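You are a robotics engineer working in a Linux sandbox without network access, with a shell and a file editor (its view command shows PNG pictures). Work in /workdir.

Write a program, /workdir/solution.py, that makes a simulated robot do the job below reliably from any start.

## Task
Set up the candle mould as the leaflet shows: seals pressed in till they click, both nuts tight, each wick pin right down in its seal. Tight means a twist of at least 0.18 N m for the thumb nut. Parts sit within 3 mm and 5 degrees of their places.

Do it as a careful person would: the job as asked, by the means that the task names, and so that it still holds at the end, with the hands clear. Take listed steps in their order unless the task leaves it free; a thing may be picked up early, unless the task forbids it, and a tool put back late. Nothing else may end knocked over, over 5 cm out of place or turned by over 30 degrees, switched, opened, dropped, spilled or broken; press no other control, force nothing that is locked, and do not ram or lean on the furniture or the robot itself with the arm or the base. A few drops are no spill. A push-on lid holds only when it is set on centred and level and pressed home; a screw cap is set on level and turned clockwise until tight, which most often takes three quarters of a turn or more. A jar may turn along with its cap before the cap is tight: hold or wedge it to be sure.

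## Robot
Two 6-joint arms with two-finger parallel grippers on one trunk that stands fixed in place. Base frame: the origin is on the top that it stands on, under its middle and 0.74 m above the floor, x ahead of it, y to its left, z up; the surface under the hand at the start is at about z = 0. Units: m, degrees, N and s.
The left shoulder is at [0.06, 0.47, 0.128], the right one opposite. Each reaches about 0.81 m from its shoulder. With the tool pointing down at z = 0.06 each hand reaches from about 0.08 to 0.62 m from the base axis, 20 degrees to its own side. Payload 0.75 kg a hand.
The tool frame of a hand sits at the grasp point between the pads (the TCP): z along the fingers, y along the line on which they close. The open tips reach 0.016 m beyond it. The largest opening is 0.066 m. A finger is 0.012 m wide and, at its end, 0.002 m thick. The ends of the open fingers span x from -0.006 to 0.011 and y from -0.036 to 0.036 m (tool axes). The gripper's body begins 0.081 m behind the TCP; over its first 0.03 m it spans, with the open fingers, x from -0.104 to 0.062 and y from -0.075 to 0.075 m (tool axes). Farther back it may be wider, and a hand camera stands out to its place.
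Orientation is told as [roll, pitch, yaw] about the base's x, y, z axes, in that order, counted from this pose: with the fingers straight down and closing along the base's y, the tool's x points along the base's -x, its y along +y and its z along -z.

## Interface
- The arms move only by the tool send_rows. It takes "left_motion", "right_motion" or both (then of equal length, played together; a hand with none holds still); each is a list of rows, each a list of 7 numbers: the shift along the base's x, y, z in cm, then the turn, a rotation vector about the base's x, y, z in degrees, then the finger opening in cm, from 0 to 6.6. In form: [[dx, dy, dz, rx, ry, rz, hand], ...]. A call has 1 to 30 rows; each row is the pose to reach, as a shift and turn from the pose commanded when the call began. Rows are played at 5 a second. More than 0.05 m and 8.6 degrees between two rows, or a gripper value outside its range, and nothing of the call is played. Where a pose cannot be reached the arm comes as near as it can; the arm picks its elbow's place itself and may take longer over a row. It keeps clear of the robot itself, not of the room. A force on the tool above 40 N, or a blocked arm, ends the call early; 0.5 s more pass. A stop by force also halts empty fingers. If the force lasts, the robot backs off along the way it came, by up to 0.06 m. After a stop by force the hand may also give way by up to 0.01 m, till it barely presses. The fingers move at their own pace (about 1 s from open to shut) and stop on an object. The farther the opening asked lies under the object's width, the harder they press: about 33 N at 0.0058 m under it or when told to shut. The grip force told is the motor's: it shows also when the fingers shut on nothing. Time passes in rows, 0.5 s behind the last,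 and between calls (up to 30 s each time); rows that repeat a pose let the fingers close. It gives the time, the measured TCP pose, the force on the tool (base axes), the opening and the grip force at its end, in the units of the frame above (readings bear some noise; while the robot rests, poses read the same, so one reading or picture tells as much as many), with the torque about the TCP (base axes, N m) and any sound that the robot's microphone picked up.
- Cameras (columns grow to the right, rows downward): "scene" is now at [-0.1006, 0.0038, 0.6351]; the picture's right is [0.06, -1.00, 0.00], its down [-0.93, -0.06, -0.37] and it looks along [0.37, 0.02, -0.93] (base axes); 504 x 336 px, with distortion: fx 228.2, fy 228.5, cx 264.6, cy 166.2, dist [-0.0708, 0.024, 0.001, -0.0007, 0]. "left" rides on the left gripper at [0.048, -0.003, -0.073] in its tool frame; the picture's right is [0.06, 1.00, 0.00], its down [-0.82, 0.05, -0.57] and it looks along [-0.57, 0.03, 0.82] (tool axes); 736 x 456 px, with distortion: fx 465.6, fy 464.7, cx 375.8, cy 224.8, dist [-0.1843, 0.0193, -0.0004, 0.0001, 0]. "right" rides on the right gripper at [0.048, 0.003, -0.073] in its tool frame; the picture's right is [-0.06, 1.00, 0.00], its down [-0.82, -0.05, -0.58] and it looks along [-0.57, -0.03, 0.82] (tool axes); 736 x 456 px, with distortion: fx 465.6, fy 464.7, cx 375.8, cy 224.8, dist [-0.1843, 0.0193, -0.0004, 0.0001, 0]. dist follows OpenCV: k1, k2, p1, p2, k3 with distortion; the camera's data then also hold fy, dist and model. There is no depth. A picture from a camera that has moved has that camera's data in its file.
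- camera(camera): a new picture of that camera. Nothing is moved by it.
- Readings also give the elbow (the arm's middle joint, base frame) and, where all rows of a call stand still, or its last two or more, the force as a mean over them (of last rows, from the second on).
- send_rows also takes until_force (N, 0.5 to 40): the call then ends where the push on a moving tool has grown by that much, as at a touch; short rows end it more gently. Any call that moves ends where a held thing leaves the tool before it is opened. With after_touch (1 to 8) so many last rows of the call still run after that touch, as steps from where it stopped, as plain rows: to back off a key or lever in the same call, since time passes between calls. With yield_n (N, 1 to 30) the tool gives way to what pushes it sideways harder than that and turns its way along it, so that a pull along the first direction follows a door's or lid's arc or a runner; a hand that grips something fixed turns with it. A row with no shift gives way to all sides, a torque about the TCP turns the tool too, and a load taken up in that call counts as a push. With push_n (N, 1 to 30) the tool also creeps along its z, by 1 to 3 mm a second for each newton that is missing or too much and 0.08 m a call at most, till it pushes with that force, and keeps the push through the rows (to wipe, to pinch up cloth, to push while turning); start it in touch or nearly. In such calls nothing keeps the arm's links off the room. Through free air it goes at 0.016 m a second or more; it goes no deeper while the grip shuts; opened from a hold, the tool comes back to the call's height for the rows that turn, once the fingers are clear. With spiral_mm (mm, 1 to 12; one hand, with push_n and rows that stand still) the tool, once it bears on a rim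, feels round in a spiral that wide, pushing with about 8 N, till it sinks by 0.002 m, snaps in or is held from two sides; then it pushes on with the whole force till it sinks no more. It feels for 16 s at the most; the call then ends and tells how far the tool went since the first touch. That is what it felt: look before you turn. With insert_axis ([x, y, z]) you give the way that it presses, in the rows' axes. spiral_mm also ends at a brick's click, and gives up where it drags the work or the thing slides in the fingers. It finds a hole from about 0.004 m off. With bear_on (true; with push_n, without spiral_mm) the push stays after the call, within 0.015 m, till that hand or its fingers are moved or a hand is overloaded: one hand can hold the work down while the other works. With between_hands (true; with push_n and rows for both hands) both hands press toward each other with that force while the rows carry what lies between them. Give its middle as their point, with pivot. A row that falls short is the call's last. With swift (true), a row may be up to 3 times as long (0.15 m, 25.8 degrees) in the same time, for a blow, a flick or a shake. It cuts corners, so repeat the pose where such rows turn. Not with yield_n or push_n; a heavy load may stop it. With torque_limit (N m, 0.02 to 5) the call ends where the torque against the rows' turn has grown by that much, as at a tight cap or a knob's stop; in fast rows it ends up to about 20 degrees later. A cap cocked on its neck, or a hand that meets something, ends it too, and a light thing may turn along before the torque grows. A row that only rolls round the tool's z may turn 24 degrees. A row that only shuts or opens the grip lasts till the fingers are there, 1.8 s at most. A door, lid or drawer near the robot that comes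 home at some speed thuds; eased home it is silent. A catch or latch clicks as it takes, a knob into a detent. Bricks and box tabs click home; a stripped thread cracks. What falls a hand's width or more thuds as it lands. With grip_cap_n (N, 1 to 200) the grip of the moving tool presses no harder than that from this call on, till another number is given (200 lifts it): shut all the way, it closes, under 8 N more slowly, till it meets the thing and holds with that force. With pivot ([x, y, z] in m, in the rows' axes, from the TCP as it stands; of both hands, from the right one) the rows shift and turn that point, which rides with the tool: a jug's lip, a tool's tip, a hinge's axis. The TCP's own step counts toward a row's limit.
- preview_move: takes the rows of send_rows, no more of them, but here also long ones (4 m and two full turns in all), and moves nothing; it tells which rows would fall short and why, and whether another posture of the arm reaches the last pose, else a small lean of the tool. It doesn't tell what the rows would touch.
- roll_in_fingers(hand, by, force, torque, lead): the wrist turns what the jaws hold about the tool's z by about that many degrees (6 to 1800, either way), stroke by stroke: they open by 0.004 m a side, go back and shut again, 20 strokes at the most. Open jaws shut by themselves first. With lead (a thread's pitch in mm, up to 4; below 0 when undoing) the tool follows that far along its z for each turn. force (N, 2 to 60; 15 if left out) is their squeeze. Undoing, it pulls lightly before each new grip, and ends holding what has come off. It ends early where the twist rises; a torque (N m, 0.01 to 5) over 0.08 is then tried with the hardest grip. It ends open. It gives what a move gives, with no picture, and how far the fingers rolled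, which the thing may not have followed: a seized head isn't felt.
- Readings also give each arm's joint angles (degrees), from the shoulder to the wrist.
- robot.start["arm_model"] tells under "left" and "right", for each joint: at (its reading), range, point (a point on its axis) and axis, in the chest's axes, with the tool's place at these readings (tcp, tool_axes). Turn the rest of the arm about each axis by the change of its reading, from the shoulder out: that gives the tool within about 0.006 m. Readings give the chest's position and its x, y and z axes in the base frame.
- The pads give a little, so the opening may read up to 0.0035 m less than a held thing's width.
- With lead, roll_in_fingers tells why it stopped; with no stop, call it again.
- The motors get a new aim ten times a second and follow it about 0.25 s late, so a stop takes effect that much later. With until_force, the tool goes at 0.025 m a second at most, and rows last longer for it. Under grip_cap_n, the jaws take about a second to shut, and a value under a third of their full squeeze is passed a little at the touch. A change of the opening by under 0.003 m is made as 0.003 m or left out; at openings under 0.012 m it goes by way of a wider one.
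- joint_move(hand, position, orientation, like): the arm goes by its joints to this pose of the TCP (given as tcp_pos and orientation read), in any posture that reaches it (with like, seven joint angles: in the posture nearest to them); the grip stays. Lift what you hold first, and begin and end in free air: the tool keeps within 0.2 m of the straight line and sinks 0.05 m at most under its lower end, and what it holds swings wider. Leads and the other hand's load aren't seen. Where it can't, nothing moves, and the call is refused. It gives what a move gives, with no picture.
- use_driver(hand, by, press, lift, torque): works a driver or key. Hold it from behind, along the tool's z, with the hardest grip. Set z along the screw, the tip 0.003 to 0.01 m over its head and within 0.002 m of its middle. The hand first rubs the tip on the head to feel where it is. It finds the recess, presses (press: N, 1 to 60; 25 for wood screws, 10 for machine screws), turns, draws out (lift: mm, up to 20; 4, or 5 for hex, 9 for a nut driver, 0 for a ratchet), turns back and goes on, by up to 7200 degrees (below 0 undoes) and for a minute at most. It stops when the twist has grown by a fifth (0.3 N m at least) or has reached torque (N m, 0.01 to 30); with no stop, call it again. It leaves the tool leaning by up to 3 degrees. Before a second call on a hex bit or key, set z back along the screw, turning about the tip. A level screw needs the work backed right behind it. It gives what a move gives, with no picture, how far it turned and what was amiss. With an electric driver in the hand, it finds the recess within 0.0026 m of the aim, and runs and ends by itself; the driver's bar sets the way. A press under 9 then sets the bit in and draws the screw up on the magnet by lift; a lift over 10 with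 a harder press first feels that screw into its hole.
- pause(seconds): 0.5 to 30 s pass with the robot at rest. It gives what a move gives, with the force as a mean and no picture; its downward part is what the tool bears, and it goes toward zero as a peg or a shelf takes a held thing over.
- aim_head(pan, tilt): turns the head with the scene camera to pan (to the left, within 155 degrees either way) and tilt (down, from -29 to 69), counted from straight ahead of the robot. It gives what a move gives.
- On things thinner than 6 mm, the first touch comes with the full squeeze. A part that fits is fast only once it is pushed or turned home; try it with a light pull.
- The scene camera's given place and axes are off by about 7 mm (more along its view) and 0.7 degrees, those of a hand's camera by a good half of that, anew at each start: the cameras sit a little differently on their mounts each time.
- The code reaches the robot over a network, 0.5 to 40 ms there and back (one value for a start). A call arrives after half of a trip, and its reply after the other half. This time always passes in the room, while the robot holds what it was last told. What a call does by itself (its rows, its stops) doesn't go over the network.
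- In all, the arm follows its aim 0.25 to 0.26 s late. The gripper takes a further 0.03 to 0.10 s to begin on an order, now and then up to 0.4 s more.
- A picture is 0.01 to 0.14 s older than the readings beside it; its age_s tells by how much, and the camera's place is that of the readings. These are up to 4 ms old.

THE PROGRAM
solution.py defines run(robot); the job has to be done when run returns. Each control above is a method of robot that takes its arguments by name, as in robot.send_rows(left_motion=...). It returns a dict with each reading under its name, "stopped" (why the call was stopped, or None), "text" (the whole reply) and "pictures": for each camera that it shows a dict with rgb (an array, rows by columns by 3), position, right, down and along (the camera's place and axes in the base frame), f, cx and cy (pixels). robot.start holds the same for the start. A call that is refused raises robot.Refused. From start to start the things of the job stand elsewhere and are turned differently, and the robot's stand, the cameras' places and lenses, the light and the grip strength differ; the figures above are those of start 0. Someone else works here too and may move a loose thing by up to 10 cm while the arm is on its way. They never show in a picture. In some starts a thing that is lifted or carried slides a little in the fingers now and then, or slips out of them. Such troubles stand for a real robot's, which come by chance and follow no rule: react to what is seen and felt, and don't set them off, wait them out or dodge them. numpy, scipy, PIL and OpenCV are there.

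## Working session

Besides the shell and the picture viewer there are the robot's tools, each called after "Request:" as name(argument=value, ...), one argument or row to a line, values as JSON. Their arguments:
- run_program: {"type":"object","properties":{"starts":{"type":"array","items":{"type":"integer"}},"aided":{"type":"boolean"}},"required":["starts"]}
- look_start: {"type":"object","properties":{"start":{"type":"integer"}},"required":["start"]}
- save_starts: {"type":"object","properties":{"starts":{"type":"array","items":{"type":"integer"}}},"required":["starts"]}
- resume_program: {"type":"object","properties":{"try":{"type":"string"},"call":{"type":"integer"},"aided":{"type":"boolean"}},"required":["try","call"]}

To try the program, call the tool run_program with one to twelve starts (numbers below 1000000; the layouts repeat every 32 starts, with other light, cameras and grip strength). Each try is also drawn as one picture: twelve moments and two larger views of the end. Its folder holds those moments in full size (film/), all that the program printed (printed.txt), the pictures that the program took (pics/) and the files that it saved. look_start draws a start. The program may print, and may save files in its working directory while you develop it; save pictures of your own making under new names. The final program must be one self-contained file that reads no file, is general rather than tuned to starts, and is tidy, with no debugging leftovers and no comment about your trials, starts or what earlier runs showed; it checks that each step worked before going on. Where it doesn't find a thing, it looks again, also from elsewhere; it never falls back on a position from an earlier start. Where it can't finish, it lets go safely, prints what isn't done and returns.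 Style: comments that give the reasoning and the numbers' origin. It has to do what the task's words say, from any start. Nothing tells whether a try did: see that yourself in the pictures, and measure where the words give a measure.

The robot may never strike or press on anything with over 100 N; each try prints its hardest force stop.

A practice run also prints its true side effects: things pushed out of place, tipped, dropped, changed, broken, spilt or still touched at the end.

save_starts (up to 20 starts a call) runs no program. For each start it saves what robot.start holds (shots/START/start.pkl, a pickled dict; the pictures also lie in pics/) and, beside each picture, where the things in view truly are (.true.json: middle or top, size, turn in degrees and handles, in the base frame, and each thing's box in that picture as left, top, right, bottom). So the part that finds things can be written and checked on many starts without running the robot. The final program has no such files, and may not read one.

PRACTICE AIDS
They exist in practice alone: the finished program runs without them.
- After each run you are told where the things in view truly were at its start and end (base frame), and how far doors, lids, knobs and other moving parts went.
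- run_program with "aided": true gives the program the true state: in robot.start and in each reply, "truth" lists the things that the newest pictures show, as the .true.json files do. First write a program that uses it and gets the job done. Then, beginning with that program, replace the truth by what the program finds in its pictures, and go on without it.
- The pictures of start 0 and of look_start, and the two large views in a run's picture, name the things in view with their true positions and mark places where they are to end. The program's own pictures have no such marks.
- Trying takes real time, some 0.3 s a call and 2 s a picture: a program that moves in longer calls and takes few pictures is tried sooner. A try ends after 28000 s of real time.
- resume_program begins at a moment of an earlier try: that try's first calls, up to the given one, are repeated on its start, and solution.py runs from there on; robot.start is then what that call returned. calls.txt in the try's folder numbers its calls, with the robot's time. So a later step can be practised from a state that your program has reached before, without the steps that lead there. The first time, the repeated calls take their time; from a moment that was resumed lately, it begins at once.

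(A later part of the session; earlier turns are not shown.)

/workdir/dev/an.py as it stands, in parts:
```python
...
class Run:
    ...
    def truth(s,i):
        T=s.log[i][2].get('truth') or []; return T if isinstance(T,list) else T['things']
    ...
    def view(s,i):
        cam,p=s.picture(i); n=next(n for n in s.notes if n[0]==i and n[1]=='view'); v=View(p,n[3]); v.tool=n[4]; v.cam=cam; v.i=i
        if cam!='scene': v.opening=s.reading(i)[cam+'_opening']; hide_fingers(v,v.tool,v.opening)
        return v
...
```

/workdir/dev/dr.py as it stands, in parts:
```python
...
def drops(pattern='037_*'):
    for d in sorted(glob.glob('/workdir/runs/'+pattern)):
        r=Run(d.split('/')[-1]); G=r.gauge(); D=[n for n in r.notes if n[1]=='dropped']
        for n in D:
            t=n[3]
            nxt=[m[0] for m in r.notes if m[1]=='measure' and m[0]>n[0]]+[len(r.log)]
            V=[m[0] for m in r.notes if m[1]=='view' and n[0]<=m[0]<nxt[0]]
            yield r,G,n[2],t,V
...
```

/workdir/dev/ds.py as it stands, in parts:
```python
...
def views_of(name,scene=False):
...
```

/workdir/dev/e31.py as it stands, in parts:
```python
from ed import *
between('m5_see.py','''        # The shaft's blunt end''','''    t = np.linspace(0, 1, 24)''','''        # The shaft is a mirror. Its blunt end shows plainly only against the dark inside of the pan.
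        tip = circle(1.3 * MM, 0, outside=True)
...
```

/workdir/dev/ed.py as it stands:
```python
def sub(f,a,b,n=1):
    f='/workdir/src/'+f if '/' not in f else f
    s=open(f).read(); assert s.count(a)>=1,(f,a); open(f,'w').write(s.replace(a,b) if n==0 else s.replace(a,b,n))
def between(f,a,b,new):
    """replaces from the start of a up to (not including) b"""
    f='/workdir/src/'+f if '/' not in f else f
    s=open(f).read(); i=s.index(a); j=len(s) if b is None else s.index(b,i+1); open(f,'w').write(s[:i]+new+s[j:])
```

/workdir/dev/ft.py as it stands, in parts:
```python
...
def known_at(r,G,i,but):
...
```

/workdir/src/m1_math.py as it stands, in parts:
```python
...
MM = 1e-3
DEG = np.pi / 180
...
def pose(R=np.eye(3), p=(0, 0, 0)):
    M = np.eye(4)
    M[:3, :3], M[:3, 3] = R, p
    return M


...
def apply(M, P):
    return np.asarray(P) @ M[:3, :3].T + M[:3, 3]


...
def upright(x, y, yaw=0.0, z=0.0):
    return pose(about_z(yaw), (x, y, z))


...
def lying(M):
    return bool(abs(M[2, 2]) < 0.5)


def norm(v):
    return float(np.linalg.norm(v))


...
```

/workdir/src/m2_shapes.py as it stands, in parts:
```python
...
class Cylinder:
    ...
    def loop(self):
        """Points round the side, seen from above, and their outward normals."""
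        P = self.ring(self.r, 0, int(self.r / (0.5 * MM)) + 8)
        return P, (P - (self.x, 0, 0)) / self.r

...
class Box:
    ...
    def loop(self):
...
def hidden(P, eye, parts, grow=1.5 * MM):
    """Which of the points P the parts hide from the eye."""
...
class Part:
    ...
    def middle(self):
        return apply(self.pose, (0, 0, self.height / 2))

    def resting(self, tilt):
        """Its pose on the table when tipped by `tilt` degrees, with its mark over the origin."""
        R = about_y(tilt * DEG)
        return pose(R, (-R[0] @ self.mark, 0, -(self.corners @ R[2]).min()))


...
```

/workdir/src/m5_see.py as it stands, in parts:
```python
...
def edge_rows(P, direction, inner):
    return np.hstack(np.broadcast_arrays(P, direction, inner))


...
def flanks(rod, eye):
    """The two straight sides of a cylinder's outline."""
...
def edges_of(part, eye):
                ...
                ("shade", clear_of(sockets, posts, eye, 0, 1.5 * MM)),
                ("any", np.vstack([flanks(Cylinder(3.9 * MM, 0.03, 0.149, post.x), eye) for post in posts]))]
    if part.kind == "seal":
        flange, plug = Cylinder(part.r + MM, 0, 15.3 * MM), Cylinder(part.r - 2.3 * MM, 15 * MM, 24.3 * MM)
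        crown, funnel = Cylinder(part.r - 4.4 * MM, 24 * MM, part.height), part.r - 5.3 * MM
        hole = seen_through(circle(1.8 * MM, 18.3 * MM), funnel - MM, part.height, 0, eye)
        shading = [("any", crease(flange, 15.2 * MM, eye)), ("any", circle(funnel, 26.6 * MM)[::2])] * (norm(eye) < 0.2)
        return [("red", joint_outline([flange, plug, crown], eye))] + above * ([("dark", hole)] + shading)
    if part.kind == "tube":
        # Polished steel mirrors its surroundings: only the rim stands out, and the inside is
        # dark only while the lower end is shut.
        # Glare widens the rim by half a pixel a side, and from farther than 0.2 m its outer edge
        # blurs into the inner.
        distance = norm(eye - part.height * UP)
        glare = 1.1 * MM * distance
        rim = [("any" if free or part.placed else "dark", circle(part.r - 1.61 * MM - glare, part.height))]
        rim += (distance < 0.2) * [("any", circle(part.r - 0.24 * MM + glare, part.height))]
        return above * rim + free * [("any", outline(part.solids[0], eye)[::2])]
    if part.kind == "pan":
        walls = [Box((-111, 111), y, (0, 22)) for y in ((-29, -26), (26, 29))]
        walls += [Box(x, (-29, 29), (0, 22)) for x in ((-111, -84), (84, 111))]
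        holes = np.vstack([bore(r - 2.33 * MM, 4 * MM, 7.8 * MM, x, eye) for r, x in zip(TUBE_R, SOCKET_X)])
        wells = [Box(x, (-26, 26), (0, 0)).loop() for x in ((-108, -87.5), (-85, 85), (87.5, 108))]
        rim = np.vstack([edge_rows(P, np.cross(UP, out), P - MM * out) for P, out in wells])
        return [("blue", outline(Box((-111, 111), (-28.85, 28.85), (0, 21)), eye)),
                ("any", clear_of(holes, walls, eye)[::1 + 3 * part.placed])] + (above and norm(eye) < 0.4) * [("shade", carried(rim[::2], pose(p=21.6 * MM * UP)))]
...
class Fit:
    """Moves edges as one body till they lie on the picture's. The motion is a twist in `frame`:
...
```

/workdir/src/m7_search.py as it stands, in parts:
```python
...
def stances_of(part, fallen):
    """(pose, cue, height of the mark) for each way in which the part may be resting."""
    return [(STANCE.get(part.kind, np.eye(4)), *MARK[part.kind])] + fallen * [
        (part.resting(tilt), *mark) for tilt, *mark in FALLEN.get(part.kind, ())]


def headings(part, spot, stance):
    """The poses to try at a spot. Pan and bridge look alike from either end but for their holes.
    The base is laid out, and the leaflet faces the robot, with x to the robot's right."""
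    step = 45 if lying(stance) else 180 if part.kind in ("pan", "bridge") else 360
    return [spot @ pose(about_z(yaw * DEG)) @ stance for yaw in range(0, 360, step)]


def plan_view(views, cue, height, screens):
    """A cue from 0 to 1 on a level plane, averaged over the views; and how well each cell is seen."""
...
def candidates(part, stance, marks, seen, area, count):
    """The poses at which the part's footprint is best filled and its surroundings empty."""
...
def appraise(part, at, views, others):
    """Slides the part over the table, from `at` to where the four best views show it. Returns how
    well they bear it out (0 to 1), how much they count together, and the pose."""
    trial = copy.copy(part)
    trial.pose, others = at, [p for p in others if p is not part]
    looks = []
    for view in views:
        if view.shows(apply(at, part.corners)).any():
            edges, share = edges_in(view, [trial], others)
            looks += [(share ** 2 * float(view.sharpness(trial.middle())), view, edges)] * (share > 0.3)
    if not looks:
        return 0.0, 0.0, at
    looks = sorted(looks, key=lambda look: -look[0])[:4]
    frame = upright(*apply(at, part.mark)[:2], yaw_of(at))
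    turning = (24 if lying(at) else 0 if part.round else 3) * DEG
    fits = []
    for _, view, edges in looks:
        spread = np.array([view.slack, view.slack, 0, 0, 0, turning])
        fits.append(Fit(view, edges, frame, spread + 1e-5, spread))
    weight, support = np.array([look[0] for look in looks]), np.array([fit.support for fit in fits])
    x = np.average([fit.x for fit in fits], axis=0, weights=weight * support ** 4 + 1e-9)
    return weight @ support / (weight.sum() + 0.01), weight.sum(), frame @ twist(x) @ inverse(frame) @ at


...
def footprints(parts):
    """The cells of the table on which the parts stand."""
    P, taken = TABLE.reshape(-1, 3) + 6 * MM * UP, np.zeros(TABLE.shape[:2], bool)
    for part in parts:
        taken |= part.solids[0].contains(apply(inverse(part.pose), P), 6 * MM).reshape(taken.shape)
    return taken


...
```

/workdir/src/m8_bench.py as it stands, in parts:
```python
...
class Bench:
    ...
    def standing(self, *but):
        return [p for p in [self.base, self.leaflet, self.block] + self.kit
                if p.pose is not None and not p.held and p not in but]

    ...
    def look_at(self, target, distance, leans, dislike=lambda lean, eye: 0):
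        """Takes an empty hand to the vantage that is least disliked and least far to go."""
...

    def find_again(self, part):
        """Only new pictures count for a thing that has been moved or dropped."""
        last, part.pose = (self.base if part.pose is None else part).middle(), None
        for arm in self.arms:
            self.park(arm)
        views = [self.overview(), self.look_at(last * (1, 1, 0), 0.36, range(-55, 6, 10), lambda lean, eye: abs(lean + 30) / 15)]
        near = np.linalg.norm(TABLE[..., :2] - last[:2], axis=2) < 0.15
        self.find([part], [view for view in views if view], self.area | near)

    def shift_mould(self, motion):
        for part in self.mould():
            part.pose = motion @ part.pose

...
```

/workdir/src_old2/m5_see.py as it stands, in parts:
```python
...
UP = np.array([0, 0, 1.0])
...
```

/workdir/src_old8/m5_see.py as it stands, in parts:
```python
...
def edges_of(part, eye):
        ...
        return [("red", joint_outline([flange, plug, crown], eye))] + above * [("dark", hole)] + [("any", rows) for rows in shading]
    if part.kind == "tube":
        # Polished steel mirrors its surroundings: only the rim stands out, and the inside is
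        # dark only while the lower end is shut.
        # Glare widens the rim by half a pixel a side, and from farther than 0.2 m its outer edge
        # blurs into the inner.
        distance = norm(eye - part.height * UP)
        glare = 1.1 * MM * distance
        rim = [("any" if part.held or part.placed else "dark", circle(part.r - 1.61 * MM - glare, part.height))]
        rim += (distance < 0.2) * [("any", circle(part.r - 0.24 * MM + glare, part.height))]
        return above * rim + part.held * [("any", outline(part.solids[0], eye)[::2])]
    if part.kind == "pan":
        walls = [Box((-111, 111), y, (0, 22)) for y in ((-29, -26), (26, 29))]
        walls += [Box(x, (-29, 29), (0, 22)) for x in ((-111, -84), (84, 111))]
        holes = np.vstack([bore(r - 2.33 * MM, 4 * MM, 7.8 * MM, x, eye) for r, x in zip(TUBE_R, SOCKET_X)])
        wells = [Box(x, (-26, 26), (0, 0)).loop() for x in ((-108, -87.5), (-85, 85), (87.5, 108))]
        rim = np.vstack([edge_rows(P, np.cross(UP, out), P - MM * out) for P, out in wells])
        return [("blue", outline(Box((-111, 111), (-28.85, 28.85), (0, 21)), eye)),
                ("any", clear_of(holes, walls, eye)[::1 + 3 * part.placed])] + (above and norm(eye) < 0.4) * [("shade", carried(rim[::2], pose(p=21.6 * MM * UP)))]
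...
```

View /workdir/v/a.png

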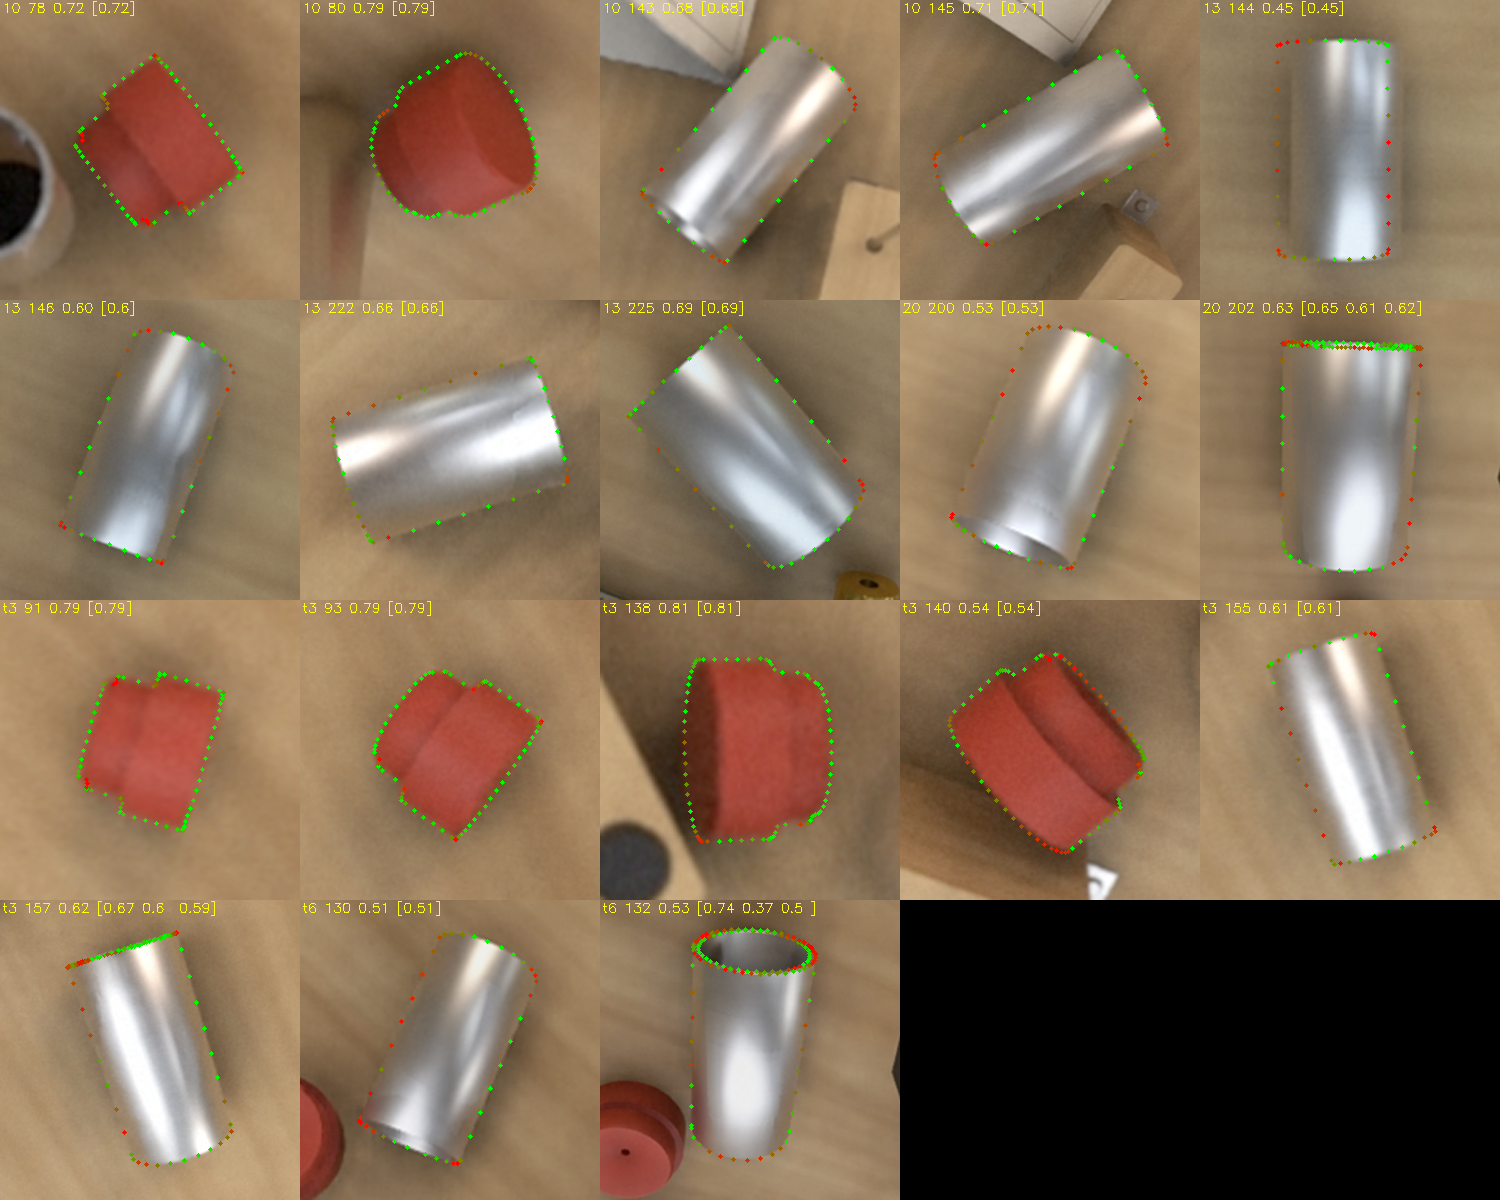

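```bash
cd /workdir/dev; python3 - <<'E'
from ed import *
sub('m5_see.py','''    if part.kind == "tube":
        # Polished''','''    if part.kind == "tube" and lying(part.pose) and not part.held:
        # Its upper side mirrors the ceiling, and shows best at the ends.
        P, out = part.solids[0].loop()
        ends = [edge_rows(P + z * UP, np.cross(UP, out), part.mark)[out @ eye > 0.6 * norm(eye[:2])] for z in (0, part.height)]
        return [("any", np.vstack(ends)), ("any", flanks(part.solids[0], eye)[::2])]
    if part.kind == "tube":
        # Polished''')
sub('m5_see.py','''rim = [("any" if free or part.placed''','''rim = [("any" if part.held or part.placed''')
sub('m5_see.py','''above * rim + free * [''','''above * rim + part.held * [''')
E
python3 ft.py tube; python3 - <<'E'
from ft import *
for r,G,name,t,V in drops('037_start3'):
    if name!='medium seal': continue
    for i in V: print(i,[(x['centre'],x['tilt'],x['yaw']) for x in r.truth(i) if x['name']=='medium seal'])
    views=[r.view(i) for i in V[:2]]; part=Part('seal',1); st,*m=stances_of(part,True)[1]
    marks,seen=plan_view(views,*m,[]); area=np.ones(marks.shape,bool)
    known=known_at(r,G,V[:3],np.array(t['centre'])); print([(p.name,p.middle()*1000) for p in known])
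    for s in candidates(part,st,marks,seen,area&~footprints(known),4): print(s[:2,3]*1000,[round(appraise(part,a,views,known)[0],2) for a in headings(part,s,st)])
E
```

```text
10 medium tube t90 z20: [0.79 w1.2 t90 e1] [0.79 w1.2 t90 e1 X] [0.66 w0.3 t0 e231] false 0.00 4.1s  || slant 11 t0 0.16 e18.3; t90 0.78 e0.4
13 small tube t90 z36: [0.70 w0.2 t0 e228 X] [0.64 w0.2 t0 e190] [0.53 w0.3 t0 e220] false 0.33 4.8s
13 medium tube t90 z20: [0.72 w1.3 t90 e1] [0.70 w1.3 t90 e1 X] [0.55 w0.0 t90 e357 X] false 0.21 4.6s  || slant 10 t0 0.12 e17.9; t90 0.73 e0.9
13 large tube t90 z24: [0.72 w1.3 t90 e0] [0.72 w1.3 t90 e0 X] [0.54 w0.1 t90 e361 X] false 0.00 4.8s  || slant 12 t0 0.15 e13.6; t90 0.79 e0.7
20 large tube t90 z24: [0.66 w1.3 t90 e0] [0.66 w1.3 t90 e0 X] [0.58 w0.2 t90 e363 X] false 0.00 4.2s  || slant 13 t0 0.12 e13.9; t90 0.68 e0.6
t3 medium tube t90 z20: [0.56 w1.2 t90 e4] [0.54 w1.2 t90 e5 X] [0.53 w0.2 t90 e541 X] false 0.00 3.7s  || slant 12 t0 0.17 e18.3; t90 0.71 e1.2
t6 medium tube t90 z20: [0.68 w0.3 t0 e350] [0.67 w1.2 t90 e2] [0.65 w1.2 t90 e2 X] false 0.00 3.7s  || slant 31 t0 0.11 e18.7; t90 0.61 e1.8
136 [([0.394, 0.282, 0.02], 96, 45.0)]
138 [([0.394, 0.282, 0.02], 96, 45.0)]
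140 [([0.394, 0.282, 0.02], 96, 45.0)]
[('base', array([308.92, -30.9 ,  76.01])), ('leaflet', array([590.62,  30.68, 133.37])), ('pan', array([  95.58, -201.16,   11.  ])), ('block', array([438.87, 238.07,  19.  ])), ('small tube', array([191.92, -37.89,  38.01])), ('medium tube', array([360.94, 324.1 ,  38.02])), ('large tube', array([507.94, 337.09,  38.02])), ('bridge', array([ 335.9 , -279.9 ,    8.01])), ('pin', array([439.93, 283.1 ,  72.02])), ('pin', array([439.93, 239.1 ,  72.02])), ('pin', array([439.93, 193.1 ,  72.02])), ('small seal', array([315.93, 220.1 ,  17.02])), ('large seal', array([260.93, 153.11,  14.02])), ('nut', array([ 344.91, -169.9 ,    8.01])), ('nut', array([ 410.9 , -365.9 ,    8.01]))]
[407.5 275. ] [np.float64(0.37), np.float64(0.4), np.float64(0.27), np.float64(0.27), np.float64(0.36), np.float64(0.38), np.float64(0.28), np.float64(0.41)]
[325. 215.] [np.float64(0.29), np.float64(0.22), np.float64(0.36), np.float64(0.35), np.float64(0.27), np.float64(0.24), np.float64(0.14), np.float64(0.33)]
[232.5 140. ] [np.float64(0.43), np.float64(0.44), np.float64(0.19), np.float64(0.29), np.float64(0.08), np.float64(0.23), np.float64(0.1), np.float64(0.43)]
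[290.  212.5] [np.float64(0.24), np.float64(0.22), np.float64(0.29), np.float64(0.11), np.float64(0.08), np.float64(0.31), np.float64(0.2), np.float64(0.34)]
```

```bash
cd /workdir/dev; cat > /tmp/e3.py <<'E'
import sys; sys.path.insert(0,'/workdir/dev')
from ed import *
sub('m7_search.py','''    turning = (24 if lying(at) else 0 if part.round else 3) * DEG
''','''    # A footprint tells less of where a lying part is, and little of its heading.
    turning, doubt = (24 * DEG, 7 * MM) if lying(at) else (0 if part.round else 3 * DEG, 0)
''')
sub('m7_search.py','np.array([view.slack, view.slack, 0, 0, 0, turning])','np.array([view.slack + doubt, view.slack + doubt, 0, 0, 0, turning])')
between('m8_bench.py','    def find_again(self, part):','    def shift_mould','''    def inspect(self, part):
        """From above a part looks much the same either way up, so it is looked at closely, at a
        slant. Returns whether it is there."""
        target, others = apply(part.pose, part.mark), self.standing(part, *[self.block] * (part.kind == "pin"))
        best = [(0.0, None)]
        for _ in range(2):
            view = self.look_at(target, 0.22, range(-25, 26, 10), lambda lean, eye: (
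                abs(lean - 10) / 12 + 5 * hidden(target[None], eye, others)[0] + 3 * (norm(eye - seen_from) < 0.1)))
''')
E
python3 - <<'E'
import sys; sys.path.insert(0,'/workdir/dev')
from ed import *
sub('m7_search.py','''    turning = (24 if lying(at) else 0 if part.round else 3) * DEG
''','''    # A footprint tells less of where a lying part is, and little of its heading.
    turning, doubt = (24 * DEG, 7 * MM) if lying(at) else (0 if part.round else 3 * DEG, 0)
''')
sub('m7_search.py','np.array([view.slack, view.slack, 0, 0, 0, turning])','np.array([view.slack + doubt, view.slack + doubt, 0, 0, 0, turning])')
E
python3 ft.py seal,nut > /tmp/a.txt & python3 ft.py tube,pin; wait; cat /tmp/a.txt
```

```text
t1 pin t87 z5: [0.82 w1.2 t87 e1] [0.61 w0.2 t0 e129] [0.59 w0.3 t0 e439] false 0.43 6.5s  || slant 23 t0 0.00 e87.5; t87 0.51 e113.2
t1 pin t95 z12: [0.75 w1.1 t87 e66 X] [0.55 w0.0 t87 e195] [0.53 w1.2 t87 e10] false 0.45 4.9s  || slant 42 t0 0.00 e81.7; t87 0.51 e9.2
t1 pin t87 z5: [0.84 w0.9 t87 e81 X] [0.76 w1.2 t87 e2 X] [0.74 w0.7 t87 e115 X] false 0.56 5.0s  || slant 8 t0 0.00 e124.5; t87 0.48 e79.3
10 medium tube t90 z20: [0.79 w1.2 t90 e1] [0.79 w1.2 t90 e1 X] [0.66 w0.3 t0 e231] false 0.00 4.9s  || slant 11 t0 0.15 e18.3; t90 0.78 e0.4
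10 pin t87 z5: [0.77 w1.1 t87 e1] [0.65 w0.4 t87 e111 X] [0.59 w0.2 t0 e423] false 0.35 5.0s  || slant 1 t0 0.00 e86.8; t87 0.67 e1.0
10 pin t87 z5: [0.77 w1.2 t87 e1] [0.58 w0.2 t0 e304] [0.58 w0.2 t0 e316] false 0.34 5.1s  || slant 1 t0 0.00 e86.8; t87 0.67 e0.4
13 small tube t90 z36: [0.70 w0.2 t0 e228 X] [0.64 w0.2 t0 e190] [0.56 w0.4 t90 e266 X] false 0.33 4.8s
13 medium tube t90 z20: [0.72 w1.3 t90 e1] [0.70 w1.3 t90 e1 X] [0.64 w0.0 t90 e378 X] false 0.21 4.5s  || slant 10 t0 0.12 e17.9; t90 0.73 e0.9
13 pin t87 z5: [0.95 w0.3 t0 e158 X] [0.75 w1.2 t87 e1] [0.61 w0.6 t87 e114 X] false 0.40 4.5s  || slant 21 t0 0.19 e86.3; t87 0.53 e1.1
13 large tube t90 z24: [0.72 w1.3 t90 e0] [0.72 w1.3 t90 e0 X] [0.59 w0.1 t90 e392 X] false 0.00 4.7s  || slant 12 t0 0.15 e13.6; t90 0.79 e0.7
20 pin t87 z5: [0.70 w1.2 t87 e1] [0.60 w0.2 t0 e206] [0.55 w0.0 t87 e223] false 0.40 4.3s  || slant 33 t0 0.06 e85.4; t87 0.72 e2.4
20 large tube t90 z24: [0.66 w1.3 t90 e1] [0.66 w1.3 t90 e0 X] [0.61 w0.2 t90 e364 X] false 0.00 4.1s  || slant 13 t0 0.12 e13.9; t90 0.68 e0.6
20 pin t87 z5: [0.68 w1.2 t87 e1] [0.66 w0.3 t0 e289] [0.63 w0.3 t87 e203 X] false 0.31 4.2s  || slant 23 t0 0.00 e86.3; t87 0.69 e111.0
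t3 medium tube t90 z20: [0.68 w1.2 t90 e1] [0.57 w0.1 t90 e560 X] [0.56 w1.2 t90 e5 X] false 0.00 4.0s  || slant 12 t0 0.17 e18.2; t90 0.71 e1.2
t3 pin t87 z5: [0.87 w0.1 t0 e200 X] [0.71 w0.2 t0 e243 X] [0.71 w1.3 t87 e1] false 0.00 3.7s  || slant 42 t0 0.00 e86.6; t87 0.74 e3.4
t6 medium tube t90 z20: [0.68 w0.3 t0 e350] [0.55 w0.2 t90 e357 X] [0.55 w0.2 t0 e142] false 0.00 4.2s
t6 pin t61 z33: [0.66 w0.2 t0 e146] [0.58 w0.2 t0 e427] [0.54 w0.2 t0 e375] false 0.28 4.6s
t1 nut t180 z8: [0.67 w1.2 t0 e1] [0.67 w1.2 t180 e1 X] [0.58 w0.2 t0 e212 X] false 0.00 6.1s  || slant 1 t0 0.61 e0.9; t90 0.30 e7.0; t180 0.66 e1.0
10 small seal t93 z17: [0.76 w1.3 t94 e1] [0.72 w1.3 t94 e1 X] [0.45 w1.3 t94 e7 X] false 0.00 6.3s  || slant 41 t0 0.34 e4.1; t94 0.80 e1.4; t180 0.36 e4.8
10 nut t180 z8: [0.75 w1.3 t180 e1] [0.64 w1.3 t0 e1 X] [0.59 w0.3 t90 e83 X] false 0.00 4.0s  || slant 52 t0 0.43 e6.7; t90 0.43 e9.2; t180 0.74 e1.0
13 nut t90 z14: [0.77 w1.3 t90 e1] [0.72 w0.2 t90 e298 X] [0.71 w0.2 t90 e489 X] false 0.00 6.0s  || slant 22 t0 0.38 e7.1; t90 0.85 e1.0; t180 0.32 e6.1
20 nut t180 z8: [0.80 w1.3 t180 e1] [0.74 w1.3 t0 e2 X] [0.51 w1.3 t90 e9 X] false 0.00 5.2s  || slant 18 t0 0.53 e1.1; t90 0.42 e7.3; t180 0.74 e1.1
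20 large seal t180 z14: [0.85 w1.3 t180 e1] [0.58 w1.3 t0 e1 X] [0.50 w0.3 t94 e343 X] false 0.00 5.8s  || slant 31 t0 0.59 e6.1; t94 0.48 e11.7; t180 0.83 e0.7
t3 small seal t94 z17: [0.77 w1.3 t94 e2] [0.76 w1.3 t94 e1 X] [0.55 w0.2 t180 e170 X] false 0.00 5.0s  || slant 8 t0 0.27 e4.5; t94 0.79 e0.8; t180 0.30 e4.7
t3 medium seal t96 z20: [0.86 w0.8 t94 e2] [0.67 w0.3 t94 e110 X] [0.59 w0.4 t94 e106 X] false 0.00 5.3s  || slant 22 t0 0.16 e7.2; t94 0.55 e2.4; t180 0.17 e7.1
t3 large seal t180 z14: [0.93 w1.3 t180 e1] [0.62 w0.0 t94 e233 X] [0.57 w1.3 t0 e2 X] false 0.00 5.7s  || slant 32 t0 0.41 e4.0; t94 0.38 e12.2; t180 0.66 e1.2
```

```bash
cd /workdir/dev; python3 - <<'E'
from ed import *
between('m7_search.py','    # A footprint tells less','    weight, support = np.array','''    turning = (24 if lying(at) else 0 if part.round else 3) * DEG
    fits = []
    for _, view, edges in looks:
        # A footprint tells less of where a lying part is, so a wider search is tried as well.
        spreads = [np.array([slack, slack, 0, 0, 0, turning]) for slack in (view.slack, 12 * MM)[:1 + lying(at)]]
        fits.append(max((Fit(view, edges, frame, spread + 1e-5, spread) for spread in spreads), key=lambda fit: fit.support))
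''')
E
cat > wu.py <<'E'
from ds import *
res=collections.defaultdict(list)
for d in sorted(glob.glob('/workdir/runs/'+sys.argv[1])):
    for v,P in views_of(d.split('/')[-1]):
        for p in P:
            if p.kind in('seal','nut') and not p.held and not p.placed and p.pose[2,3]<.004 and p.tilt<3:
                ray=v.pose[:3,3]-p.middle(); sl=np.arccos(ray[2]/norm(ray))/DEG
                if not(.17<norm(ray)<.3 and sl>15): continue
                w=[appraise(p,upright(*p.middle()[:2])@p.resting(t),[v],P) for t in(0,180)]
                if w[0][1]>.5: res[p.kind,int(sl//15*15)].append((w[0][0],w[1][0]))
for k in sorted(res):
    a=np.array(res[k]); d=a[:,0]-a[:,1]; print(k,len(a),'up pct5/50',np.percentile(a[:,0],[5,50]),'margin min/5/50',np.percentile(d,[0,5,50]))
E
python3 wu.py '036_start[12]*' > /tmp/a.txt & python3 wu.py '036_start[356]*'; wait; cat /tmp/a.txt;  python3 ft.py tube,seal | cut -c1-150
```

```text
('nut', 15) 3 up pct5/50 [0.74 0.79] margin min/5/50 [0.24 0.24 0.26]
('nut', 30) 1 up pct5/50 [0.89 0.89] margin min/5/50 [0.49 0.49 0.49]
('seal', 30) 1 up pct5/50 [0.95 0.95] margin min/5/50 [0.4 0.4 0.4]
('nut', 15) 4 up pct5/50 [0.8  0.84] margin min/5/50 [0.26 0.27 0.31]
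('nut', 30) 3 up pct5/50 [0.82 0.85] margin min/5/50 [0.35 0.36 0.39]
('nut', 45) 7 up pct5/50 [0.79 0.84] margin min/5/50 [0.29 0.31 0.37]
10 small seal t93 z17: [0.76 w1.3 t94 e1] [0.74 w1.3 t94 e1 X] [0.45 w1.3 t94 e7 X] false 0.00 4.5s  || slant 41 t0 0.34 e4.1; t94 0.80 e1.4; t180 0.3
10 medium tube t90 z20: [0.79 w1.2 t90 e1] [0.79 w1.2 t90 e1 X] [0.66 w0.3 t0 e231] false 0.00 4.9s  || slant 11 t0 0.15 e18.3; t90 0.78 e0.4
13 small tube t90 z36: [0.70 w0.2 t0 e228 X] [0.64 w0.2 t0 e190] [0.53 w0.3 t0 e220] false 0.33 4.8s
13 medium tube t90 z20: [0.73 w1.3 t90 e1] [0.71 w1.3 t90 e1 X] [0.56 w0.0 t90 e368 X] false 0.21 4.6s  || slant 10 t0 0.12 e17.9; t90 0.73 e0.9
13 large tube t90 z24: [0.72 w1.3 t90 e0] [0.72 w1.3 t90 e0 X] [0.60 w0.1 t90 e392 X] false 0.00 4.7s  || slant 12 t0 0.15 e13.6; t90 0.79 e0.7
20 large seal t180 z14: [0.85 w1.3 t180 e1] [0.58 w1.3 t0 e1 X] [0.51 w0.3 t94 e343 X] false 0.00 5.8s  || slant 31 t0 0.59 e6.1; t94 0.48 e11.7; t180
20 large tube t90 z24: [0.67 w1.3 t90 e0] [0.66 w1.3 t90 e0 X] [0.61 w0.2 t90 e364 X] false 0.00 4.4s  || slant 13 t0 0.12 e13.9; t90 0.68 e0.6
t3 small seal t94 z17: [0.77 w1.3 t94 e2] [0.76 w1.3 t94 e1 X] [0.55 w0.2 t180 e170 X] false 0.00 4.1s  || slant 8 t0 0.27 e4.5; t94 0.80 e0.8; t180 0
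t3 medium seal t96 z20: [0.86 w0.8 t94 e2] [0.67 w0.3 t94 e110 X] [0.64 w0.4 t94 e107 X] false 0.00 5.5s  || slant 22 t0 0.16 e7.2; t94 0.56 e2.0; t18
t3 medium tube t90 z20: [0.69 w1.2 t90 e1] [0.56 w0.2 t90 e543 X] [0.56 w1.2 t90 e5 X] false 0.00 4.7s  || slant 12 t0 0.17 e18.2; t90 0.71 e1.2
t3 large seal t180 z14: [0.93 w1.3 t180 e1] [0.61 w0.0 t94 e234 X] [0.57 w1.3 t0 e2 X] false 0.00 5.0s  || slant 32 t0 0.41 e4.0; t94 0.38 e12.2; t180
t6 medium tube t90 z20: [0.68 w0.3 t0 e350] [0.67 w1.2 t90 e2] [0.65 w1.2 t90 e2 X] false 0.00 4.2s  || slant 31 t0 0.11 e18.7; t90 0.61 e1.8
```

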